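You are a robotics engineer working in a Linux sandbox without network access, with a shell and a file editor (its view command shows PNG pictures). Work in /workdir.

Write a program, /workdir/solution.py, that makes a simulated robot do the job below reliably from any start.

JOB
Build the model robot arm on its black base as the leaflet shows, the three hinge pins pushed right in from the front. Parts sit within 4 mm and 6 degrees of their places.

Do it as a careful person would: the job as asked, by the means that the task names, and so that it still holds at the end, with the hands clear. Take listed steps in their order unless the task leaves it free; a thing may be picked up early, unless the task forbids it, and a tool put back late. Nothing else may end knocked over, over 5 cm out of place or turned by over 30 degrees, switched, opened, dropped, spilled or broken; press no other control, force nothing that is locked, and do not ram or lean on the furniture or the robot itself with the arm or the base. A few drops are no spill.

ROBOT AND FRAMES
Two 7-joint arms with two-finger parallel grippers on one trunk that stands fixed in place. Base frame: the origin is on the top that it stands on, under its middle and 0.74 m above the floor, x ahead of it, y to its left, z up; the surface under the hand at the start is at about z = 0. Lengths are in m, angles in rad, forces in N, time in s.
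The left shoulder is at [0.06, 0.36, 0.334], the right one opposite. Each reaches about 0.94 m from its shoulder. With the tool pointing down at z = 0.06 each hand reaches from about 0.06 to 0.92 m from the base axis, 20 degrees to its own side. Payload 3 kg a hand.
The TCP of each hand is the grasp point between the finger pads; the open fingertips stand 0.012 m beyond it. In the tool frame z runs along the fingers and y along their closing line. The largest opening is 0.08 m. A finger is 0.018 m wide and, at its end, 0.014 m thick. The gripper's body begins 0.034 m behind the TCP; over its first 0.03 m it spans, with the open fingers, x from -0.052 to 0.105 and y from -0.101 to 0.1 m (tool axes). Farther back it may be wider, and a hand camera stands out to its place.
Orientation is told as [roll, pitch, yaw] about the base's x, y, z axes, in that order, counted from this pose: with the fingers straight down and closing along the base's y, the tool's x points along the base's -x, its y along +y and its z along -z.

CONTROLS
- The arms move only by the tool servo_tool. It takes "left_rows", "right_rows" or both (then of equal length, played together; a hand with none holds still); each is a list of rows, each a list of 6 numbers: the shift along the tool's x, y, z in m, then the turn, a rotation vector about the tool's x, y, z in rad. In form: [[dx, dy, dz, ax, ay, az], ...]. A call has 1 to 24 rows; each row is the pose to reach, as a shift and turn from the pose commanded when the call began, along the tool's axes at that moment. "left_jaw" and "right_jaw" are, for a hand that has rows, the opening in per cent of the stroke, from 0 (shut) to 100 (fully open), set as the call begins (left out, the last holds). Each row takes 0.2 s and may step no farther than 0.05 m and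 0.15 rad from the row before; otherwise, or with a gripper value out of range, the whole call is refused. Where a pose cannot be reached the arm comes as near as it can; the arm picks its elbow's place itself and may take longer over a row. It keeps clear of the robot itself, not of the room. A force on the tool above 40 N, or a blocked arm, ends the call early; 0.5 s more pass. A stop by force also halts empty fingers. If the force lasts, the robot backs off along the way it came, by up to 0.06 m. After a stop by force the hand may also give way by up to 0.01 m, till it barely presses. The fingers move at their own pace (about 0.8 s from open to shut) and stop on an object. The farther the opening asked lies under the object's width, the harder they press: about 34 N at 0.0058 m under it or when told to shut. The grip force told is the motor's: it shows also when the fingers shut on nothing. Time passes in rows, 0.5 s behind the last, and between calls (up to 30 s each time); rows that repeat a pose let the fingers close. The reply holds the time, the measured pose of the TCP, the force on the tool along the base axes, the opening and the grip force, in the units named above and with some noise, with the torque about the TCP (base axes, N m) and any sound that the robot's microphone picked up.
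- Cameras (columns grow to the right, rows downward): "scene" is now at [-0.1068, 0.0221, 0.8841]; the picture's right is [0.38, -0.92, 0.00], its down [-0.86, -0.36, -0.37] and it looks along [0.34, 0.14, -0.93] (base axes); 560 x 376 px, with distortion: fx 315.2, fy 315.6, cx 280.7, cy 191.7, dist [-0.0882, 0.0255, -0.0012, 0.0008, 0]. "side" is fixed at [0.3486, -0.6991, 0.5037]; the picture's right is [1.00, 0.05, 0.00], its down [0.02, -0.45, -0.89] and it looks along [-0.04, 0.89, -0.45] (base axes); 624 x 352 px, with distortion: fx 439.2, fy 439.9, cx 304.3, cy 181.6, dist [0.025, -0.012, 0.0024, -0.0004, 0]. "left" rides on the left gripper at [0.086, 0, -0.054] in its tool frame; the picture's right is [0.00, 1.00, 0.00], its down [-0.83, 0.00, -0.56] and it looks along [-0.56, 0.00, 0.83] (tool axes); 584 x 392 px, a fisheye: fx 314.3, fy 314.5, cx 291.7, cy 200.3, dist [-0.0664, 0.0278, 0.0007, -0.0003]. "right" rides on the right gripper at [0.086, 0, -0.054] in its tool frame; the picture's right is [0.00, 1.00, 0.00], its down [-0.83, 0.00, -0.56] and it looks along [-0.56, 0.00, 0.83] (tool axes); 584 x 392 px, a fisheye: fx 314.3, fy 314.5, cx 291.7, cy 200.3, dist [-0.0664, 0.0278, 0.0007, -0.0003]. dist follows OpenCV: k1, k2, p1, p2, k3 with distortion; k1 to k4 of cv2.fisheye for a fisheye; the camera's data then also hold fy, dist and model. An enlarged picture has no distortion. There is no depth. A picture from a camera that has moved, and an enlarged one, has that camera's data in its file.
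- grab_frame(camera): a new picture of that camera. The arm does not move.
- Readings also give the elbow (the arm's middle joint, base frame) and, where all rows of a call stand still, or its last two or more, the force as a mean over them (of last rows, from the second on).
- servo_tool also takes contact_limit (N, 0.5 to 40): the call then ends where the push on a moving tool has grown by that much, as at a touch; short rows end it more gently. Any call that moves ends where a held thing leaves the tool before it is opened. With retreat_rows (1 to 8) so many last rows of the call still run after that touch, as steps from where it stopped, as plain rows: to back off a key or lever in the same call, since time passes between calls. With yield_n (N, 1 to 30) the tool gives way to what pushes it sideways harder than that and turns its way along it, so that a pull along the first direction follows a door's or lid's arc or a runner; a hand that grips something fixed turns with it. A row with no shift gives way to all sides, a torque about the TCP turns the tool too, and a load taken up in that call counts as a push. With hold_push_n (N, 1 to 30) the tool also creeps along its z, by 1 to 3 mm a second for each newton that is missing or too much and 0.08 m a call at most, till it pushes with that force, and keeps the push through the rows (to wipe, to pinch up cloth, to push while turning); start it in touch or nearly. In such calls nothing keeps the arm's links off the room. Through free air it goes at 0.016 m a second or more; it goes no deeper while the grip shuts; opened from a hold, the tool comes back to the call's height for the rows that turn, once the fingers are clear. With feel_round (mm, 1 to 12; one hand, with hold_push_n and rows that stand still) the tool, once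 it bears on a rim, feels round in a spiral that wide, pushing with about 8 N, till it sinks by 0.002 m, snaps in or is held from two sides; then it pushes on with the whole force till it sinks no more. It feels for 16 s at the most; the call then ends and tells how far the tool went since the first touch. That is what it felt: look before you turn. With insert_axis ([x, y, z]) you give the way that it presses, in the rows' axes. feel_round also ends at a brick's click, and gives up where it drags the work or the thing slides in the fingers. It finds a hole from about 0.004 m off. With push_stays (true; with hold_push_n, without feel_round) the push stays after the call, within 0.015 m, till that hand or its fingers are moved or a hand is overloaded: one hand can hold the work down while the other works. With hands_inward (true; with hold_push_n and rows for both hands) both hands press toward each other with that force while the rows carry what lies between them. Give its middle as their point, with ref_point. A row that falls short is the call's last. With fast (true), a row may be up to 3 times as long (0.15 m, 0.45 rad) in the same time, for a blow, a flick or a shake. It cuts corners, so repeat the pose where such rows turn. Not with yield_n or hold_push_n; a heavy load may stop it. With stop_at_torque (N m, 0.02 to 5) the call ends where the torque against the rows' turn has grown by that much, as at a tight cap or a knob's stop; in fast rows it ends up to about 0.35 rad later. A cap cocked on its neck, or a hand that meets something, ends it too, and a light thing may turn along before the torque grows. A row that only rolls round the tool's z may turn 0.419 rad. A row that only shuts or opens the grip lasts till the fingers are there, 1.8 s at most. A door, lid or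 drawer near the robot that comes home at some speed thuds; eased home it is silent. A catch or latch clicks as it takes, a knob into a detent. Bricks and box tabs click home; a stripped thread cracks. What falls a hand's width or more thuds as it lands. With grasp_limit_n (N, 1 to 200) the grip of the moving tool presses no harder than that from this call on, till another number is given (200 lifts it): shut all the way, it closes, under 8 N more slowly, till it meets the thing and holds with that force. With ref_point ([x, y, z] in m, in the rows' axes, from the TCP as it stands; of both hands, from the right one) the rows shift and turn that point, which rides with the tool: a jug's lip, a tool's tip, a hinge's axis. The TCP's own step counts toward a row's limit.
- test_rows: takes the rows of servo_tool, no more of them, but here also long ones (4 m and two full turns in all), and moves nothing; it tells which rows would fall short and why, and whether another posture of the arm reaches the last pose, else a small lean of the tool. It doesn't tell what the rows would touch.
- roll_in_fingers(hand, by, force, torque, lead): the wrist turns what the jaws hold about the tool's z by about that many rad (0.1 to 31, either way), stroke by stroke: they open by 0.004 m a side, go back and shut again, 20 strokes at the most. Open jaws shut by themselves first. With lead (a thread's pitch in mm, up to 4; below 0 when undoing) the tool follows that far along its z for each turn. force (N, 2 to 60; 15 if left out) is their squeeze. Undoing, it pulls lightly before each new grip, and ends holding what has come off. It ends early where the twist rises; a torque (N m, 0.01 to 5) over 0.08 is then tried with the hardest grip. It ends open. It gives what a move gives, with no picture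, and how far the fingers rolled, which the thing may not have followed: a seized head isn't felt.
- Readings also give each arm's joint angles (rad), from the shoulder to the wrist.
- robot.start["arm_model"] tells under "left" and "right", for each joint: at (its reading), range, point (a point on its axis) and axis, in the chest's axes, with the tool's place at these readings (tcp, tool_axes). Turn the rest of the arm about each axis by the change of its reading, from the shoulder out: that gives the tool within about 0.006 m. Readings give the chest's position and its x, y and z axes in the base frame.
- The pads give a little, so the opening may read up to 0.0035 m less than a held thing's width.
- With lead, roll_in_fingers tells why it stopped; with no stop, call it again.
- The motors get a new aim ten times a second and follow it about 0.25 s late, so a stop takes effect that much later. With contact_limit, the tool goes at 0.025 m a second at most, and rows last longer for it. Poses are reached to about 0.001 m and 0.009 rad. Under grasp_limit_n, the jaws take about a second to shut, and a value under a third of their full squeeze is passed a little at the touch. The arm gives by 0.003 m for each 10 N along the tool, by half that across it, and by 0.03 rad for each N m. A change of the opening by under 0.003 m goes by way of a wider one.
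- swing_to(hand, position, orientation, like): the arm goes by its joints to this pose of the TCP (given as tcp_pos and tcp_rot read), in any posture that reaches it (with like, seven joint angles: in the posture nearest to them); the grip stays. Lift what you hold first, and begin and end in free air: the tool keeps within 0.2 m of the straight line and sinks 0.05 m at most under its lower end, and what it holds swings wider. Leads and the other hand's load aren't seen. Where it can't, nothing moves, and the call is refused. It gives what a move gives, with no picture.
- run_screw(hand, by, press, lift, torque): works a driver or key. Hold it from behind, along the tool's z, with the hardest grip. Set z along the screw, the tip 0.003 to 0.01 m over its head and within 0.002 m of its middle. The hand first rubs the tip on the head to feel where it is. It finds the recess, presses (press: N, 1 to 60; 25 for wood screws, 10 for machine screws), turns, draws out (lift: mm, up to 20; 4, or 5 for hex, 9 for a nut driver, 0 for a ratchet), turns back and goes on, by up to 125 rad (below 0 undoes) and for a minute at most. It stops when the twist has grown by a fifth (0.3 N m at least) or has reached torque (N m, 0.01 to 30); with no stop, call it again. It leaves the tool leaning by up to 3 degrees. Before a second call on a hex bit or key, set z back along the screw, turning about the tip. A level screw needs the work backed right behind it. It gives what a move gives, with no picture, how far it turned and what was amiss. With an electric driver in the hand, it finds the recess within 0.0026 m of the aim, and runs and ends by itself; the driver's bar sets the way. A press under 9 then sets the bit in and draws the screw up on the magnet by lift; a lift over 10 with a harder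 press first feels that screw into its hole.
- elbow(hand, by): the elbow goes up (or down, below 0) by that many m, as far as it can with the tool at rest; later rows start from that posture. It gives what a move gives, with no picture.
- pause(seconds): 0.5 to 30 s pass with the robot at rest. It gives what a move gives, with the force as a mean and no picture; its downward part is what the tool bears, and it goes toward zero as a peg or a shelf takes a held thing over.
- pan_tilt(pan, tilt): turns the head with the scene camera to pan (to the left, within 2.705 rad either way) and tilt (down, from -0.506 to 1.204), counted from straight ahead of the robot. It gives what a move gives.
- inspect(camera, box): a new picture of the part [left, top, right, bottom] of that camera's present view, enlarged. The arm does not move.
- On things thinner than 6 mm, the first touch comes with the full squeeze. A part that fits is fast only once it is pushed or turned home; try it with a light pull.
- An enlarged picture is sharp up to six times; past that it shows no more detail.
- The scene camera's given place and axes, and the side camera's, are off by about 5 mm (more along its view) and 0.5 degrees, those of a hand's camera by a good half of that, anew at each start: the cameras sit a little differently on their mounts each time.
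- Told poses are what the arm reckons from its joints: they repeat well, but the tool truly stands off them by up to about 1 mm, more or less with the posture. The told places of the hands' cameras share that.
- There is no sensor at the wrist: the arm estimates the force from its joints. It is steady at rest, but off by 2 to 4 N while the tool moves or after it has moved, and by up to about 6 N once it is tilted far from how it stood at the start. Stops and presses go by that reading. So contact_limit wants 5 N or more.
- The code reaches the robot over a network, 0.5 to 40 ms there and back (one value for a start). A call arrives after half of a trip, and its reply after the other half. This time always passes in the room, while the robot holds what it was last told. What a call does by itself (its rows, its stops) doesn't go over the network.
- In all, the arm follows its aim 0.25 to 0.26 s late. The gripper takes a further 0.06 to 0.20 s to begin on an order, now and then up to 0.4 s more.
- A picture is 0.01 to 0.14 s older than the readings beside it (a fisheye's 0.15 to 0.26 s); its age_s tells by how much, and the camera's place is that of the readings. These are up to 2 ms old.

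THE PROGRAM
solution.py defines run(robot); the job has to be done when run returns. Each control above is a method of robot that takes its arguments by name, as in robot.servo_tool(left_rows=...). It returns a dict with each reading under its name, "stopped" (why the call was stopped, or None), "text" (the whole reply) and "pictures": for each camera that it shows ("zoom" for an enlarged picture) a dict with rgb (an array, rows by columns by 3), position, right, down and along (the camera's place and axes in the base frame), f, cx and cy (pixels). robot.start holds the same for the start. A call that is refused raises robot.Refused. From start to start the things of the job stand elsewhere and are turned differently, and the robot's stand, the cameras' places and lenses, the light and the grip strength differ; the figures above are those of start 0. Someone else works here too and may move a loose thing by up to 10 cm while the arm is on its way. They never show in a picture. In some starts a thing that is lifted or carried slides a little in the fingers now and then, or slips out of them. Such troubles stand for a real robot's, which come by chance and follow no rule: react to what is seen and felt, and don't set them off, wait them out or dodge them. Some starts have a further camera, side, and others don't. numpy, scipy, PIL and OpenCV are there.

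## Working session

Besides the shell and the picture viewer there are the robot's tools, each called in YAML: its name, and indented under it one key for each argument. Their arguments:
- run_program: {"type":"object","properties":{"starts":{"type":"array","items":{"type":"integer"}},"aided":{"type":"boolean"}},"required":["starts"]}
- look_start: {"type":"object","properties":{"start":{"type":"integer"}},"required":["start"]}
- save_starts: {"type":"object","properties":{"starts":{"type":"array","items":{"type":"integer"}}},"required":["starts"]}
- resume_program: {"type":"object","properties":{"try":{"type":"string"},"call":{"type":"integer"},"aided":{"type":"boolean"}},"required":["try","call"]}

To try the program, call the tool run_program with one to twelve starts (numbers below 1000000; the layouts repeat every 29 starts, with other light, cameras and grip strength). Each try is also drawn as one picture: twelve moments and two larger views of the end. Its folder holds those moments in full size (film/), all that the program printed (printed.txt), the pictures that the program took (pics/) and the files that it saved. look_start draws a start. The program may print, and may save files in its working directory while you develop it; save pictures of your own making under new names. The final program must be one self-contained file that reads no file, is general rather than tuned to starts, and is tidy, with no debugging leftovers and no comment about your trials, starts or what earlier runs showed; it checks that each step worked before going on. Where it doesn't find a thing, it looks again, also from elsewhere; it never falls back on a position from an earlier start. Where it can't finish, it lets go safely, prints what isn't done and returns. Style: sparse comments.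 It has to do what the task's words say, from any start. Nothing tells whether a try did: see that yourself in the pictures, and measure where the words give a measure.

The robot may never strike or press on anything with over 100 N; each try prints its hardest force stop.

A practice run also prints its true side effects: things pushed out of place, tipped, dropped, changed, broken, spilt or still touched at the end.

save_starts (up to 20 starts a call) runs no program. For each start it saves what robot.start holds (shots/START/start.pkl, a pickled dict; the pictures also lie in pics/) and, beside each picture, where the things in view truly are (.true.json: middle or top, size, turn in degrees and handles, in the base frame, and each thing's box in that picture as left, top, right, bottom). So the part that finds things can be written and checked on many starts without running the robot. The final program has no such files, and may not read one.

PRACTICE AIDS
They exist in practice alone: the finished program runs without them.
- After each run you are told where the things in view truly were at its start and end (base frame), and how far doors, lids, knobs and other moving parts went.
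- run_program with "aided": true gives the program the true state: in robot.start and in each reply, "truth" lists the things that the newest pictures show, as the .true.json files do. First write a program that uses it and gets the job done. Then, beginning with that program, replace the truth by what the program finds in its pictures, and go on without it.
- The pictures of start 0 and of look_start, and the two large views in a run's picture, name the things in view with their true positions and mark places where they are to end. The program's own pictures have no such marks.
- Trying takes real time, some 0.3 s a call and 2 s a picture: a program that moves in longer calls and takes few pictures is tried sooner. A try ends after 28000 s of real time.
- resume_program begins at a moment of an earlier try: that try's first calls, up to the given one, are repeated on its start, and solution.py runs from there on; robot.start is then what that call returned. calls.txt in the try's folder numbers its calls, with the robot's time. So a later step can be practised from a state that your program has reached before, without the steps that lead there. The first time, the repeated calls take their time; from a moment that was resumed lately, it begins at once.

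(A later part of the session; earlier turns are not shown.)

```bash
cd /workdir && wc -l src/*.py dev/*.py && cat src/a_geom.py src/b_parts.py
```

```text
   272 src/a_geom.py
   157 src/b_parts.py
   225 src/c_vision.py
   166 src/d_body.py
   424 src/e_plan.py
   184 src/f_hand.py
   189 src/g_survey.py
   264 src/h_bench.py
   114 src/i_planner.py
   266 src/j_handler.py
    45 src/k_job.py
    23 dev/acc.py
    20 dev/base.py
    46 dev/bundle.py
    12 dev/calls.py
    13 dev/crop.py
    56 dev/dims.py
     5 dev/ed.py
    31 dev/feas.py
    48 dev/hooks.py
    32 dev/look.py
   151 dev/old_job.py
    30 dev/ov.py
    63 dev/refine.py
    33 dev/replay.py
    24 dev/routes.py
    41 dev/sim.py
     8 dev/small.py
    28 dev/sv.py
    14 dev/t_scan.py
    22 dev/t_stat.py
    15 dev/t_stat2.py
     9 dev/takes.py
    16 dev/why.py
    23 dev/why2.py
    38 dev/x_self.py
     3 dev/x_survey.py
    17 dev/x_swing.py
  3127 total
"""Builds the model robot arm of the leaflet: find a part, plan a grip, measure it in the hand, fit it, check it."""
import copy
import functools
import heapq
import itertools

import cv2
import numpy as np
from scipy.linalg import block_diag
from scipy.spatial import ConvexHull
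from scipy.spatial.transform import Rotation

MM = 1e-3
DEG = np.pi / 180
EX, EY, EZ = np.eye(3)


# ---------------------------------------------------------------- geometry

def _plane_turn(angle, i, j):
    angle = np.asarray(angle, float)
    R = np.zeros(angle.shape + (3, 3))
    R[..., 3 - i - j, 3 - i - j] = 1
    R[..., i, i] = R[..., j, j] = np.cos(angle)
    R[..., j, i] = np.sin(angle)
    R[..., i, j] = -np.sin(angle)
    return R


def rx(angle):
    return _plane_turn(angle, 1, 2)


def ry(angle):
    return _plane_turn(angle, 2, 0)


def rz(angle):
    return _plane_turn(angle, 0, 1)


def unit(v):
    return v / (np.linalg.norm(v, axis=-1, keepdims=True) + 1e-12)


def dot(a, b):
    return np.einsum("...i,...i->...", a, b)


def turn(rotvec):
    return cv2.Rodrigues(np.array(rotvec, float))[0]


def rotvec(R):
    sine = (R[..., [2, 0, 1], [1, 2, 0]] - R[..., [1, 2, 0], [2, 0, 1]]) / 2
    size = np.sqrt(dot(sine, sine)) + 1e-15
    angle = np.arctan2(size, (np.einsum("...ii", R) - 1) / 2)
    return Rotation.from_matrix(R).as_rotvec() if angle.max() > 3 else sine * (angle / size)[..., None]


def swing_between(a, b):
    axis = np.cross(a, b)
    if np.linalg.norm(axis) < 1e-9:
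        axis = np.cross(a, np.eye(3)[np.argmin(abs(a))])
    return turn(unit(axis) * np.arccos(np.clip(a @ b, -1, 1)))


def pose(R=None, p=(0, 0, 0)):
    T = np.eye(4)
    if R is not None:
        T[:3, :3] = R
    T[:3, 3] = p
    return T


def inv(T):
    return pose(T[:3, :3].T, -T[:3, :3].T @ T[:3, 3])


def apply(T, points):
    return points @ T[:3, :3].T + T[:3, 3]


def shifted(T, v):
    return pose(T[:3, :3], T[:3, 3] + v)


def twisted(T, twist, about):
    R = turn(twist[3:])
    return pose(R @ T[:3, :3], about + R @ (T[:3, 3] - about) + twist[:3])


def twist_to(A, B, about):
    """The twist about a point that takes pose A to pose B."""
    D = B @ inv(A)
    return np.r_[apply(D, about) - about, rotvec(D[:3, :3])]


def blend(A, B, t):
    R = A[:3, :3] @ turn(t * rotvec(A[:3, :3].T @ B[:3, :3]))
    return pose(R, A[:3, 3] + t * (B[:3, 3] - A[:3, 3]))


def gap(A, B):
    return np.linalg.norm(A[:3, 3] - B[:3, 3]), np.linalg.norm(rotvec(A[:3, :3].T @ B[:3, :3]))


def heading(T):
    return np.arctan2(T[1, 0], T[0, 0])


# ---------------------------------------------------------------- shapes (given in mm)

class Solid:
    """A convex piece of a part."""

    def __init__(self, corners, colour=None, bevel=0.0, rounding=0.0):
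        self.colour, self.bevel, self.rounding = colour, bevel * MM, rounding * MM
        self.hull = ConvexHull(np.asarray(corners, float) * MM)
        self.corners = self.hull.points[self.hull.vertices]
        self.planes = self.hull.equations[np.unique(self.hull.equations.round(6), axis=0, return_index=True)[1]]
        self.middle = (self.corners.min(0) + self.corners.max(0)) / 2
        self.half = self.corners.max(0) - self.middle
        self.radius = np.linalg.norm(self.corners - self.middle, axis=1).max()

    def edges(self):
        hull = self.hull
        for i, (corners, others) in enumerate(zip(hull.simplices, hull.neighbors)):
            for k, j in enumerate(others):
                n1, n2 = hull.equations[i, :3], hull.equations[j, :3]
                if j > i and n1 @ n2 < 1 - 1e-6:
                    a, b = hull.points[np.delete(corners, k)]
                    yield a, b, n1, n2

    def hides(self, points, eye):
        ray = eye - points
        along = np.clip(dot(self.middle - points, ray) / dot(ray, ray), 0, 1)
        near = np.linalg.norm(points + along[:, None] * ray - self.middle, axis=1) < self.radius + MM
        out = points[near] @ self.planes[:, :3].T + self.planes[:, 3] - 0.08 * MM
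        rate = ray[near] @ self.planes[:, :3].T
        t = -out / np.where(abs(rate) < 1e-12, 1e-12, rate)
        hidden = np.zeros(len(points), bool)
        hidden[near] = np.where(rate < 0, t, 0).max(1, initial=0) < np.where(rate >= 0, t, 1).min(1, initial=1)
        return hidden

    def distance(self, points):
        return (points @ self.planes[:, :3].T + self.planes[:, 3]).max(-1)

    def skin(self, spacing):
        """Points spread evenly over the surface, corners first."""
        points = [self.corners]
        for a, b, _, _ in self.edges():
            points.append(np.linspace(a, b, int(np.linalg.norm(b - a) / spacing * 3) + 2))
        for a, b, c in self.hull.points[self.hull.simplices]:
            n = int(max(np.linalg.norm(b - a), np.linalg.norm(c - a)) / spacing * 2) + 2
            u, v = np.triu_indices(n)
            points.append(a + np.outer(u, b - a) / (n - 1) + np.outer(n - 1 - v, c - a) / (n - 1))
        points = np.vstack(points)
        return points[np.unique(np.floor(points / spacing + 0.37), axis=0, return_index=True)[1]]


def box(x, y, z, colour=None, bevel=0.0):
    x, y, z = (v if isinstance(v, tuple) else (-v, v) for v in (x, y, z))
    return Solid(list(itertools.product(x, y, z)), colour, bevel)


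def circle(radius, sides=40):
    a = (np.arange(sides) + 0.5) * 2 * np.pi / sides
    return radius * (1 + (np.pi / sides) ** 2 / 3) * np.c_[np.cos(a), np.sin(a)]


def rectangle(u, v, cut=0.0):
    (u0, u1), (v0, v1) = (w if isinstance(w, tuple) else (-w, w) for w in (u, v))
    if not cut:
        return np.array([(u0, v0), (u1, v0), (u1, v1), (u0, v1)], float)
    return np.array([(u0 + cut, v0), (u1 - cut, v0), (u1, v0 + cut), (u1, v1 - cut),
                     (u1 - cut, v1), (u0 + cut, v1), (u0, v1 - cut), (u0, v0 + cut)], float)


def lift(outline, axis, level):
    return np.insert(np.asarray(outline, float), axis, level, axis=1)


def prism(outline, axis, levels, colour=None, bevel=0.0):
    return Solid(np.vstack([lift(outline, axis, level) for level in levels]), colour, bevel)


def lathe(profile, colour=None, bevel=0.0, at=(0, 0)):
    corners = np.vstack([lift(circle(r) + at, 2, z) for r, z in profile])
    return Solid(corners, colour, bevel, max(r for r, _ in profile))


def mouth(outline, axis, level, side, hosts=(0,), steep=0.2):
    """The rim of a hole in the face of the host solids that looks along one axis."""
    return lift(outline, axis, level) * MM, side * np.eye(3)[axis], hosts, steep


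def band(radius, level, hosts):
    """The line round a cylinder where its colour changes."""
    return lift(circle(radius), 2, level) * MM, lift(circle(1), 2, 0), hosts, 0.25


class Hider:
    """Convex solids that block the view."""

    def __init__(self, solids):
        self.solids = solids
        corners = np.vstack([s.corners for s in solids])
        self.corners = corners[ConvexHull(corners).vertices]
        self.middle = (corners.min(0) + corners.max(0)) / 2
        self.radius = np.linalg.norm(corners - self.middle, axis=1).max()

    def hides(self, points, eye):
        return np.any([s.hides(points, eye) for s in self.solids], axis=0)


class Shape(Hider):
    """Convex solids and hole rims, with points sampled along all their edges."""

    def __init__(self, solids, mouths=(), spacing=1.0 * MM):
        super().__init__(solids)
        self.mouths = mouths
        rows = []

        def add(a, b, n1, n2, bevel, hosts, steep, rim):
            length = np.linalg.norm(b - a)
            trim = bevel if length > 6 * MM else 0
            n = max(1, round((length - 2 * trim) / spacing))
            along = (b - a) / length
            points = a + along * (trim + (np.arange(n)[:, None] + 0.5) / n * (length - 2 * trim))
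            rest = np.r_[along, n1, n2, bevel, sum(1 << h for h in hosts), steep, rim, length / n]
            rows.append(np.c_[points, np.tile(rest, (n, 1))])

        for k, solid in enumerate(solids):
            for edge in solid.edges():
                add(*edge, solid.bevel, (k,), 0.12 if solid.bevel < 2 * MM else 1, -1)
        for k, (outline, normal, hosts, steep) in enumerate(mouths):
            for a, b, n in zip(outline, np.roll(outline, 1, axis=0), np.broadcast_to(normal, outline.shape)):
                add(a, b, n, n, 0.0, hosts, steep, k)
        rows = np.vstack(rows)
        hosts = rows[:, 13].astype(int)
        for k, solid in enumerate(solids):
            keep = (solid.distance(rows[:, :3]) > 0.08 * MM) | (hosts >> k & 1 > 0)
            rows, hosts = rows[keep], hosts[keep]
        self.points, self.tangent, self.n1, self.n2 = (rows[:, i:i + 3].copy() for i in (0, 3, 6, 9))
        self.bevel, self.steep, self.length = rows[:, 12], rows[:, 14], rows[:, 16]
        self.hosts, self.rim = hosts, rows[:, 15].astype(int)
        self.bend = dot(self.n1, self.n2)
        self.luck = (np.arange(len(rows)) * 0.6180339887) % 1

    def distance(self, points):
        return np.min([s.distance(points) for s in self.solids], axis=0)

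    def outline(self, eye, spacing):
        """Edge points seen from eye: place, tangent, outward normal (zero on inner edges) and rim number."""
        i = np.flatnonzero(self.luck * spacing < self.length)
        view = unit(eye - self.points[i])
        f1, f2 = dot(view, self.n1[i]), dot(view, self.n2[i])
        contour = f1 * f2 < 0
        inner = (np.minimum(f1, f2) > self.steep[i]) & ((self.bend[i] < 0.85) | (self.rim[i] >= 0))
        keep = contour | inner
        i, view, contour = i[keep], view[keep], contour[keep]
        mean = self.n1[i] + self.n2[i]
        across = unit(np.cross(self.tangent[i], view))
        across *= np.sign(dot(across, mean))[:, None]
        normal = np.where(contour[:, None], across, unit(mean))
        points = self.points[i] + self.bevel[i, None] * (normal - mean / (1 + self.bend[i, None]))
        seen = np.ones(len(i), bool)
        for k, solid in enumerate(self.solids):
            test = seen & (self.hosts[i] >> k & 1 == 0)
            seen[test] = ~solid.hides(self.points[i[test]], eye)
        return points[seen], self.tangent[i[seen]], (normal * contour[:, None])[seen], self.rim[i[seen]]


# ---------------------------------------------------------------- the kit and the leaflet

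def at(x=0.0, y=0.0, z=0.0, R=None):
    return pose(R, np.array([x, y, z]) * MM)


def spins(n):
    return [pose(rz(2 * np.pi * k / n)) for k in range(n)]


class Pinch:
    """A place on a part for the pads: middle (mm), closing axis, width (mm) and how unwelcome it is."""

    def __init__(self, middle, axis, width, cost=0.0):
        self.middle, self.axis, self.width, self.cost = np.array(middle) * MM, axis, width * MM, cost


class Kind:
    """A sort of part: the turns that leave it the same, how it may lie, and the slots it has for other parts."""

    def __init__(self, name, shape, turns=None, pinches=(), count=1, stance=None, sides=(), slots=(), twins=()):
        self.name, self.shape, self.pinches, self.count, self.slots = name, shape, pinches, count, slots
        self.stances = [pose(swing_between(down, -EZ), (shape.corners @ down).max() * EZ)
                        for down in unit(np.array([-EZ, *sides]))]
        if stance is not None:
            self.stances[0] = stance
        self.round = turns is None
        self.turns = np.array(spins(24) if self.round else turns)
        self.twins = [np.eye(4), *twins]

    def nearest(self, T, wanted):
        """The pose that is the same as T for this part and nearest to the wanted one."""
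        if self.round:
            return pose(swing_between(wanted[:3, 2], T[:3, 2]) @ wanted[:3, :3], T[:3, 3])
        return max(T @ self.turns, key=lambda S: np.trace(S[:3, :3].T @ wanted[:3, :3]))


def cross_hole(x, z, half, hosts=(0,)):
    return [mouth(circle(4.6) + (x, z), 1, side * half, side, hosts) for side in (-1, 1)]


HALF_TURN_X, HALF_TURN_Y, HALF_TURN_Z = (pose(R(np.pi)) for R in (rx, ry, rz))
LEVEL = rx(np.pi / 2)

BASE = Kind("base", Shape(
    [box((-72.2, 60), 50, (0, 17.9), "black", 0.6), lathe([(32.9, 17), (32.9, 35.6)], "black", 0.6),
     box(12, 12, (35, 64), "grey", 1.0)],
    [mouth(circle(6.55) + (-52.4, 0), 2, 17.9, 1)]), spins(1), [Pinch((0, 0, 52), EY, 24), Pinch((0, 0, 52), EX, 24)])

RING = Kind("dial ring", Shape(
    [lathe([(29.5, 0), (29.5, 10)], "yellow", 0.6)],
    [mouth(rectangle(12.5, 12.5), 2, 10, 1), mouth(rectangle(12.5, 12.5), 2, 0, -1)]), spins(4),
    [Pinch(rz(a * DEG) @ (x, 0, z), rz(a * DEG) @ EY, 59, cost + 0.1 * (a > 0))
     for x, z, cost in ((0, 11, 0.0), (0, 13.5, 0.5), (7, 13.5, 1.0)) for a in range(0, 90, 15)])

TURRET = Kind("turret", Shape(
    [lathe([(31, 0), (31, 25.5)], "grey", 0.8), box(23, 20, (25, 64), "grey", 0.6)]
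    + [prism([(-23, 25), (23, 25), (23, 64), (17, 70), (-17, 70), (-23, 64)], 1, (s * 10.4, s * 20), "grey", 0.6)
       for s in (-1, 1)],
    cross_hole(0, 50.3, 20, (1, 2, 3))
    + [mouth(rectangle(18.6, 10.6), 2, 64, 1, (1,)), mouth(rectangle(12.5, 12.5), 2, 0, -1)]), spins(2),
    [Pinch((0, 0, 54), EY, 40), Pinch((0, 0, 42), EY, 40, 0.2), Pinch((0, 0, 52), EX, 46, 0.1),
     Pinch((0, 0, 42), EX, 46, 0.3)], sides=[EZ, (0, 4, 1)])

LOWER_ARM = Kind("lower arm", Shape(
    [prism(rectangle(18, 55.2, 2.1), 1, (-10, 10), "teal", 1.0)], cross_hole(0, 31.1, 10) + cross_hole(0, -31.1, 10)),
    [np.eye(4), HALF_TURN_X, HALF_TURN_Y, HALF_TURN_Z],
    [Pinch((0, y, z), EX, 36, cost) for z, cost in ((40, 0.0), (28, 0.1), (16, 0.3), (0, 0.5)) for y in (-4, 4)]
    + [Pinch((0, 0, 42), EY, 20, 0.2), Pinch((0, 0, 20), EY, 20, 0.4)], stance=at(z=10, R=LEVEL), sides=[EX, EZ])

ELBOW = Kind("elbow housing", Shape(
    [box(24, 20, (5, 78), "grey", 0.6), lathe([(16, 77), (16, 90)], "grey", 0.8),
     prism([(-23, -16), (-23, 16), (-66, 16), (-70, 12), (-70, -12), (-66, -16)], 2, (42, 56), "grey", 1.0)]
    + [prism([(-24, 5), (-19, 0), (19, 0), (24, 5), (24, 9), (-24, 9)], 1, (s * 10.4, s * 20), "grey", 0.6)
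       for s in (-1, 1)],
    cross_hole(0, 18, 20) + [mouth(circle(6.6), 2, 90, 1, (1,)), mouth(circle(6.6) + (-53.1, 0), 2, 56, 1, (2,)),
                             mouth(rectangle(10.5, (49.5, 70.3)), 0, 24, 1), mouth(rectangle(18.6, 10.6), 2, 5, -1)]),
    spins(1),
    [Pinch((0, 0, 65), EY, 40), Pinch((0, 0, 52), EY, 40, 0.2), Pinch((0, 0, 36), EY, 40, 0.4),
     Pinch((0, -6, 27), EX, 48, 0.8), Pinch((0, 6, 27), EX, 48, 0.8)]
    + [Pinch((0, 0, z), rz(a * DEG) @ EY, 32, 1.0) for a in range(0, 180, 15) for z in (87.5, 90.5)], sides=[EY, -EY, EX])

FOREARM = Kind("forearm", Shape(
    [box((-22.8, 21.2), 16, 16, "teal", 3.8), prism(rectangle((0, 52.8), 12, 1.2), 1, (-10, 10), "teal", 0.8),
     box((-52.7, 0), 10, 10, "teal", 1.0)], cross_hole(37, 0, 10, (1,))),
    spins(1),
    [Pinch((x, 0, 0), EY, 32, cost) for x, cost in ((8, 0.0), (0, 0.1))]
    + [Pinch((x, 0, 7), EY, 32, 0.3) for x in (-10, 0, 8)]
    + [Pinch((42, 0, 2), EY, 20, 0.5), Pinch((-40, 0, 2), EY, 20, 1.0), Pinch((8, 0, 0), EZ, 32, 0.5)], sides=[EY],
    twins=[HALF_TURN_Z, pose(LEVEL), pose(LEVEL) @ HALF_TURN_Y])

WRIST = Kind("wrist housing", Shape(
    [prism(np.r_[circle(20) + (52, 0), [(0.3, 20), (0.3, -20)]], 2, (-17.9, 17.9), "grey", 0.6)],
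    cross_hole(16, 0, 20) + [mouth(circle(10.55) + (54, 0), 2, 17.9 * s, s) for s in (-1, 1)]
    + [mouth(rectangle(10.4, 12.6), 0, 0.3, -1)]), spins(1),
    [Pinch((38, 0, 0), EY, 40), Pinch((28, 0, 0), EY, 40, 0.1), Pinch((32, 0, 0), EZ, 36, 0.5)]
    + [Pinch((x, 0, 9), EY, 40, 0.3) for x in (12, 30, 48)], sides=[EY, -EX])

MOTOR = Kind("axis motor", Shape(
    [lathe([(14, 16.5), (14, 38), (12, 40)], "black"), lathe([(14, 10.1), (14, 16.5)], "metal", 0.4),
     lathe([(3.2, 0), (6, 2.4), (6, 11)], "metal")], [band(14, 16.5, (0, 1))]),
    pinches=[Pinch((0, 0, 27), EY, 28), Pinch((0, 0, 34), EY, 28, 0.2)], count=3, sides=[EX, EZ])

FLANGE = Kind("tool flange", Shape(
    [lathe([(15, 24.5), (15, 35.2), (14.2, 36)], "grey"), lathe([(8.5, 0), (10, 1.5), (10, 25)], "metal")],
    [mouth(circle(7.5), 2, 36, 1)]),
    pinches=[Pinch((0, 0, 35), EY, 30), Pinch((0, 0, 38.5), EY, 30, 0.2), Pinch((0, 0, 30), EY, 30, 0.5)],
    sides=[(23, 0, -5), EZ])

PIN = Kind("hinge pin", Shape(
    [lathe([(8.9, 43.2), (8.9, 54.8), (7.7, 56)], "blue"), lathe([(1.4, 0), (4, 5), (4, 44)], "metal")]),
    pinches=[Pinch((0, 0, 54), EY, 18), Pinch((0, 0, 57), EY, 18, 0.3)], count=3, stance=at(z=14, R=LEVEL),
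    sides=[(39, 0, -5), EZ])

STYLUS = Kind("stylus", Shape(
    [lathe([(7, 66), (7, 82), (5, 84)], "red"), lathe([(1.5, 0), (4.9, 7.6), (4.9, 67)], "red")]),
    pinches=[Pinch((0, 0, 77), EY, 14), Pinch((0, 0, 80), EY, 14, 0.1)], stance=at(z=4), sides=[(28, 0, -1)])

RACK = Kind("parts rack", Shape(
    [box(135, 20, (0, 14), "white"), lathe([(9.5, 13), (9.5, 36)], "white", at=(122, 0))],
    [mouth(circle(r) + (x, 0), 2, 14, 1) for x, r in ((-103, 6.6), (-45, 6.6), (13, 6.6), (69, 10.5))]), spins(1),
    slots=[(STYLUS, at(122, 0, 4))])

PIN_REST = Kind("pin rest", Shape(
    [box(75, 16, (0, 10), "white")]
    + [box(x, 16, (9, 16), "white") for x in ((-75, -54.5), (-45.5, -4.5), (4.5, 45.5), (54.5, 75))]), spins(2),
    slots=[(PIN, S @ at(x, 25.6, 14, LEVEL)) for x in (-50, 0, 50) for S in spins(2)])

PARTS = (RING, LOWER_ARM, FOREARM, ELBOW, TURRET, WRIST, MOTOR, FLANGE, STYLUS, PIN)
KIT = (BASE, RACK, PIN_REST, *PARTS)


class Step:
    """A part's place on its host, the way it goes in (host's axes) and how deep (mm)."""

    def __init__(self, title, kind, host, place, way, depth):
        self.title, self.kind, self.host, self.place, self.way, self.depth = title, kind, host, place, way, depth * MM


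LEAFLET = (
    Step("dial ring", RING, BASE, at(z=36), -EZ, 28),
    Step("turret", TURRET, BASE, at(z=46), -EZ, 18),
    Step("lower arm", LOWER_ARM, TURRET, at(z=81.3), -EZ, 44),
    Step("shoulder pin", PIN, TURRET, at(0, 23, 50.3, LEVEL), EY, 43),
    Step("elbow housing", ELBOW, LOWER_ARM, at(z=13.1), -EZ, 42),
    Step("elbow pin", PIN, ELBOW, at(0, 23, 18, LEVEL), EY, 43),
    Step("base motor", MOTOR, BASE, at(-52.4, 0, 8), -EZ, 10),
    Step("shelf motor", MOTOR, ELBOW, at(-53.1, 0, 46), -EZ, 10),
    Step("top motor", MOTOR, ELBOW, at(0, 0, 80), -EZ, 10),
    Step("forearm", FOREARM, ELBOW, at(47, 0, 60), -EX, 30),
    Step("wrist housing", WRIST, FOREARM, at(21), -EX, 32),
    Step("wrist pin", PIN, WRIST, at(16, 23, 0, LEVEL), EY, 43),
    Step("tool flange", FLANGE, WRIST, at(54, 0, -6.5), -EZ, 24.5),
    Step("stylus", STYLUS, FLANGE, at(z=-30), -EZ, 66),
)
```

```bash
cd /workdir && cat src/c_vision.py
```

```text
# ---------------------------------------------------------------- pictures and edge fitting

class Picture:
    """An undistorted picture with its camera's pose; one that is only planned has no colours."""

    def __init__(self, rgb, T, f, centre):
        self.rgb, self.T, self.f, self.centre = rgb, T, f, np.asarray(centre, float)
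        self.size = np.array(rgb.shape[1::-1])
        self.levels, self.blind = {}, None

    @property
    def eye(self):
        return self.T[:3, 3]

    @property
    def matrix(self):
        return np.array([[self.f, 0, self.centre[0]], [0, self.f, self.centre[1]], [0, 0, 1]]) @ self.T[:3, :3].T

    def project(self, points):
        v = (points - self.eye) @ self.T[:3, :3]
        return self.f * v[..., :2] / np.maximum(v[..., 2:], 1e-3) + self.centre

    def rays(self, pixels):
        v = (np.asarray(pixels, float) - self.centre) / self.f
        return np.concatenate([v, np.ones_like(v[..., :1])], -1) @ self.T[:3, :3].T

    def ground(self, pixels, height=0.0):
        ray = self.rays(pixels)
        return self.eye + ray * (height - self.eye[2]) / np.minimum(ray[..., 2:], -1e-3)

    def shows(self, points, border=3):
        uv = self.project(points)
        inside = ((uv > border) & (uv < self.size - 1 - border)).all(-1)
        if self.blind is not None:
            inside[inside] = ~self.blind[tuple(uv[inside].astype(int).T[::-1])]
        return inside

    def cut(self, points, border):
        """The piece of the picture round the points."""
        uv, border = self.project(points), border / self.pixel(points.mean(0))
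        (left, top), (right, bottom) = low, _ = np.clip([uv.min(0) - border, uv.max(0) + border], [(0, 0), (8, 8)],
                                                        [self.size - 8, self.size]).astype(int)
        piece = Picture(self.rgb[top:bottom, left:right], self.T, self.f, self.centre - low)
        piece.blind = self.blind[top:bottom, left:right]
        return piece

    def pixel(self, point):
        return (point - self.eye) @ self.T[:3, 2] / self.f

    def gradients(self, blur):
        if blur not in self.levels:
            smooth = cv2.GaussianBlur(self.rgb.astype(np.float32), (0, 0), blur)
            gx, gy = (cv2.Sobel(smooth, cv2.CV_32F, a, 1 - a, scale=blur / 3.2) for a in (1, 0))
            floor = np.percentile(np.linalg.norm(gx[::5, ::5], axis=2), 40)
            self.levels[blur] = gx, gy, 1.0 + 1.5 * floor
        return self.levels[blur]


def sample(image, uv):
    uv = np.asarray(uv, np.float32)
    return cv2.remap(image, uv[..., 0], uv[..., 1], cv2.INTER_LINEAR, borderMode=cv2.BORDER_REPLICATE)


class Edges:
    """A shape's visible edge points in one picture, each with the picture's edges found across it."""

    def __init__(self, picture, shape, T, reach, hiders=(), count=500):
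        self.picture = picture
        self.pixel = picture.pixel(apply(T, shape.middle))
        spacing = max(3 * self.pixel, shape.radius * 16 / count)
        local, tangent, outward, rim = shape.outline(apply(inv(T), picture.eye), spacing)
        points = apply(T, local)
        seen = picture.shows(points)
        for other, place in hiders:
            seen[seen] = ~other.hides(apply(inv(place), points[seen]), apply(inv(place), picture.eye))
        along = picture.project(points + MM * tangent @ T[:3, :3].T) - picture.project(points)
        seen &= np.linalg.norm(along, axis=1) > 0.25 * MM / self.pixel
        self.local, self.rim, points, along = local[seen], rim[seen], points[seen], unit(along[seen])
        self.uv, self.normal = picture.project(points), along[:, ::-1] * [1, -1]
        self.side = np.sign(dot(picture.project(points + MM * outward[seen] @ T[:3, :3].T) - self.uv, self.normal))
        self.found, self.weight = np.zeros((len(points), 1)), np.ones((len(points), 1))
        if len(points) and picture.rgb.size:
            self.search(along, max(reach / self.pixel, 4.0))

    def search(self, along, reach):
        blur = 1.0 if reach < 12 else 1.6 if reach < 30 else 2.6
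        gx, gy, floor = self.picture.gradients(blur)
        step = 0.8 * blur
        offsets = np.arange(-int(reach / step) - 1, int(reach / step) + 2) * step
        line = self.uv[:, None] + offsets[:, None] * self.normal[:, None]
        gx, gy = (sum(sample(g, line + k * blur * along[:, None]) for k in (-1.5, 0, 1.5)) / 3 for g in (gx, gy))
        nx, ny = self.normal.T[:, :, None, None].astype(np.float32)
        across = np.linalg.norm(gx * nx + gy * ny, axis=2)
        clean = np.maximum(across - 1.5 * np.linalg.norm(gx * ny - gy * nx, axis=2) - 0.5 * floor, 0)
        a, b, c = across[:, :-2], across[:, 1:-1], across[:, 2:]
        strength = np.where((b > a) & (b >= c), clean[:, 1:-1], 0)
        place = offsets[1:-1] + step * 0.5 * (c - a) / np.maximum(2 * b - a - c, 1e-6)
        best = np.argsort(-strength, axis=1)[:, :5]
        strength, self.found = np.take_along_axis(strength, best, 1), np.take_along_axis(place, best, 1)
        self.weight = strength / (strength + 2 * floor) * (0.4 + 0.6 * strength / (strength.max(1, keepdims=True) + 1e-6))

    def match(self, T, sigma):
        """Offset in m from each point to its likely edge, and how sure that is."""
        now = dot(self.picture.project(apply(T, self.local)) - self.uv, self.normal)
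        miss = (self.found - now[:, None]) * self.pixel
        weight = self.weight * np.exp(-0.5 * (miss / max(sigma, 1.1 * self.pixel)) ** 2)
        total = weight.sum(1)
        return (weight * miss).sum(1) / (total + 1e-9), total / (total + 0.15)

    def slopes(self, T, about):
        points = apply(T, self.local)
        R = self.picture.T[:3, :3]
        v = (points - self.picture.eye) @ R
        g = np.c_[self.normal, -dot(self.normal, v[:, :2]) / v[:, 2]] @ R.T * (self.picture.f * self.pixel / v[:, 2:])
        return np.c_[g, np.cross(points - about, g)]


def spread(shift, angle, axes=None):
    """Information matrix of a pose known to within shift (mm) and angle (degrees) along the given axes."""
    A = np.kron(np.eye(2), np.eye(3) if axes is None else axes)
    return A @ np.diag(np.r_[np.ones(3) * shift * MM, np.ones(3) * angle * DEG] ** -2) @ A.T


FIXED = spread(0.001, 0.0001)


def lever(offset):
    """Turns a twist about one point into the same twist about a point that far away."""
    A = np.eye(6)
    A[:3, 3:] = np.cross(offset, np.eye(3))
    return A


class Guess:
    """A shape, where it is thought to be and how firmly; a fit moves T and fills in the rest."""

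    def __init__(self, shape, T, prior, about=None):
        self.shape, self.T, self.start, self.prior = shape, T, T, prior
        self.about = apply(T, shape.middle) if about is None else about
        self.edges, self.info, self.tolerance = [], np.zeros((6, 6)), MM

    @property
    def seen(self):
        return sum(len(e.local) for e in self.edges)

    def score(self, choose=lambda e: e.rim > -2):
        """The share of the chosen edge points that lie on an edge of a picture."""
        sure = np.concatenate([e.match(self.T, self.tolerance)[1][choose(e)] for e in self.edges])
        return float(np.minimum(sure / 0.6, 1).mean()) if len(sure) > 5 else 0.0

    def support(self):
        return (self.score() - 0.6) * self.seen

    def refuted(self, least=0.6):
        return self.seen > 30 and self.score() < least


class View:
    """A picture, what may hide things in it, and how firmly its camera's pose is known."""

    def __init__(self, picture, hiders=(), prior=FIXED):
        self.picture, self.hiders, self.prior = copy.copy(picture), list(hiders), prior
        self.start, self.about = picture.T, picture.eye


def trace(guesses, views, reach, count):
    for guess in guesses:
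        others = [(g.shape, g.T) for g in guesses if g is not guess]
        guess.edges = [Edges(v.picture, guess.shape, guess.T, reach, v.hiders + others, count) for v in views]


def fit(guesses, views, reach=4 * MM, count=500, finest=0.0):
    """Moves shapes and cameras together till the shapes' edges lie on the pictures' edges."""
    while True:
        trace(guesses, views, reach, count)
        pixel = min(e.pixel for guess in guesses for e in guess.edges)
        for sigma in np.geomspace(reach / 2, reach / 5, 5):
            moves = np.linalg.solve(*equations(guesses, views, sigma)).reshape(-1, 6)
            for guess, move in zip(guesses, moves):
                guess.T = twisted(guess.T, move, guess.about)
            for view, move in zip(views, moves[len(guesses):]):
                view.picture.T = twisted(view.picture.T, move, view.about)
        if reach <= max(4.5 * pixel, finest):
            break
        reach /= 2.2
    for guess in guesses:
        guess.tolerance = max(0.3 * MM, 1.1 * pixel, finest / 3)
    return guesses[0]


def best_fit(shape, starts, prior, views, hiders=(), about=None):
    """The fit that the views bear out best among those from several starts; the first one is the likeliest."""
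    views = [View(view.picture, view.hiders + list(hiders)) for view in views]
    guesses = [fit([Guess(shape, T, prior, about)], views, 5 * MM, 300) for T in starts]
    best = max(guesses, key=Guess.support)
    note("    starts", [(round(g.score(), 2), g.seen) for g in guesses[:1] + [best]], guesses.index(best))  # dev
    return best if best.support() > guesses[0].support() + 0.03 * guesses[0].seen + 3 else guesses[0]


def equations(guesses, views, sigma):
    """The normal equations for small moves of all shapes and cameras."""
    n = len(guesses)
    info = block_diag(*[x.prior for x in guesses + views])
    pull = -info @ np.concatenate([twist_to(g.start, g.T, g.about) for g in guesses]
                                  + [twist_to(v.start, v.picture.T, v.about) for v in views])
    for i, guess in enumerate(guesses):
        guess.info = np.zeros((6, 6))
        for k, (view, e) in enumerate(zip(views, guess.edges)):
            miss, sure = e.match(guess.T, sigma)
            J = e.slopes(guess.T, guess.about)
            # neighbouring points err alike, so many of them count for little more than a few
            weight = sure * 25 / max(len(miss), 100) / max(0.15 * MM, 0.6 * e.pixel, 0.3 * sigma) ** 2
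            # one picture tells little of how far away a shape is, as its size and its edges are not known exactly
            sight = guess.about - view.about
            slack = np.c_[J[:, :3] @ sight * 0.004, e.side * max(0.15 * MM, 0.3 * e.pixel)]
            J = np.c_[J, -J @ lever(sight), miss, slack]
            H = (J * weight[:, None]).T @ J
            H = H[:13, :13] - H[:13, 13:] @ np.linalg.solve(H[13:, 13:] + np.eye(2), H[13:, :13])
            both = np.r_[6 * i:6 * i + 6, 6 * (n + k):6 * (n + k) + 6]
            guess.info += H[:6, :6]
            info[np.ix_(both, both)] += H[:12, :12]
            pull[both] += H[:12, 12]
    return info, pull
```

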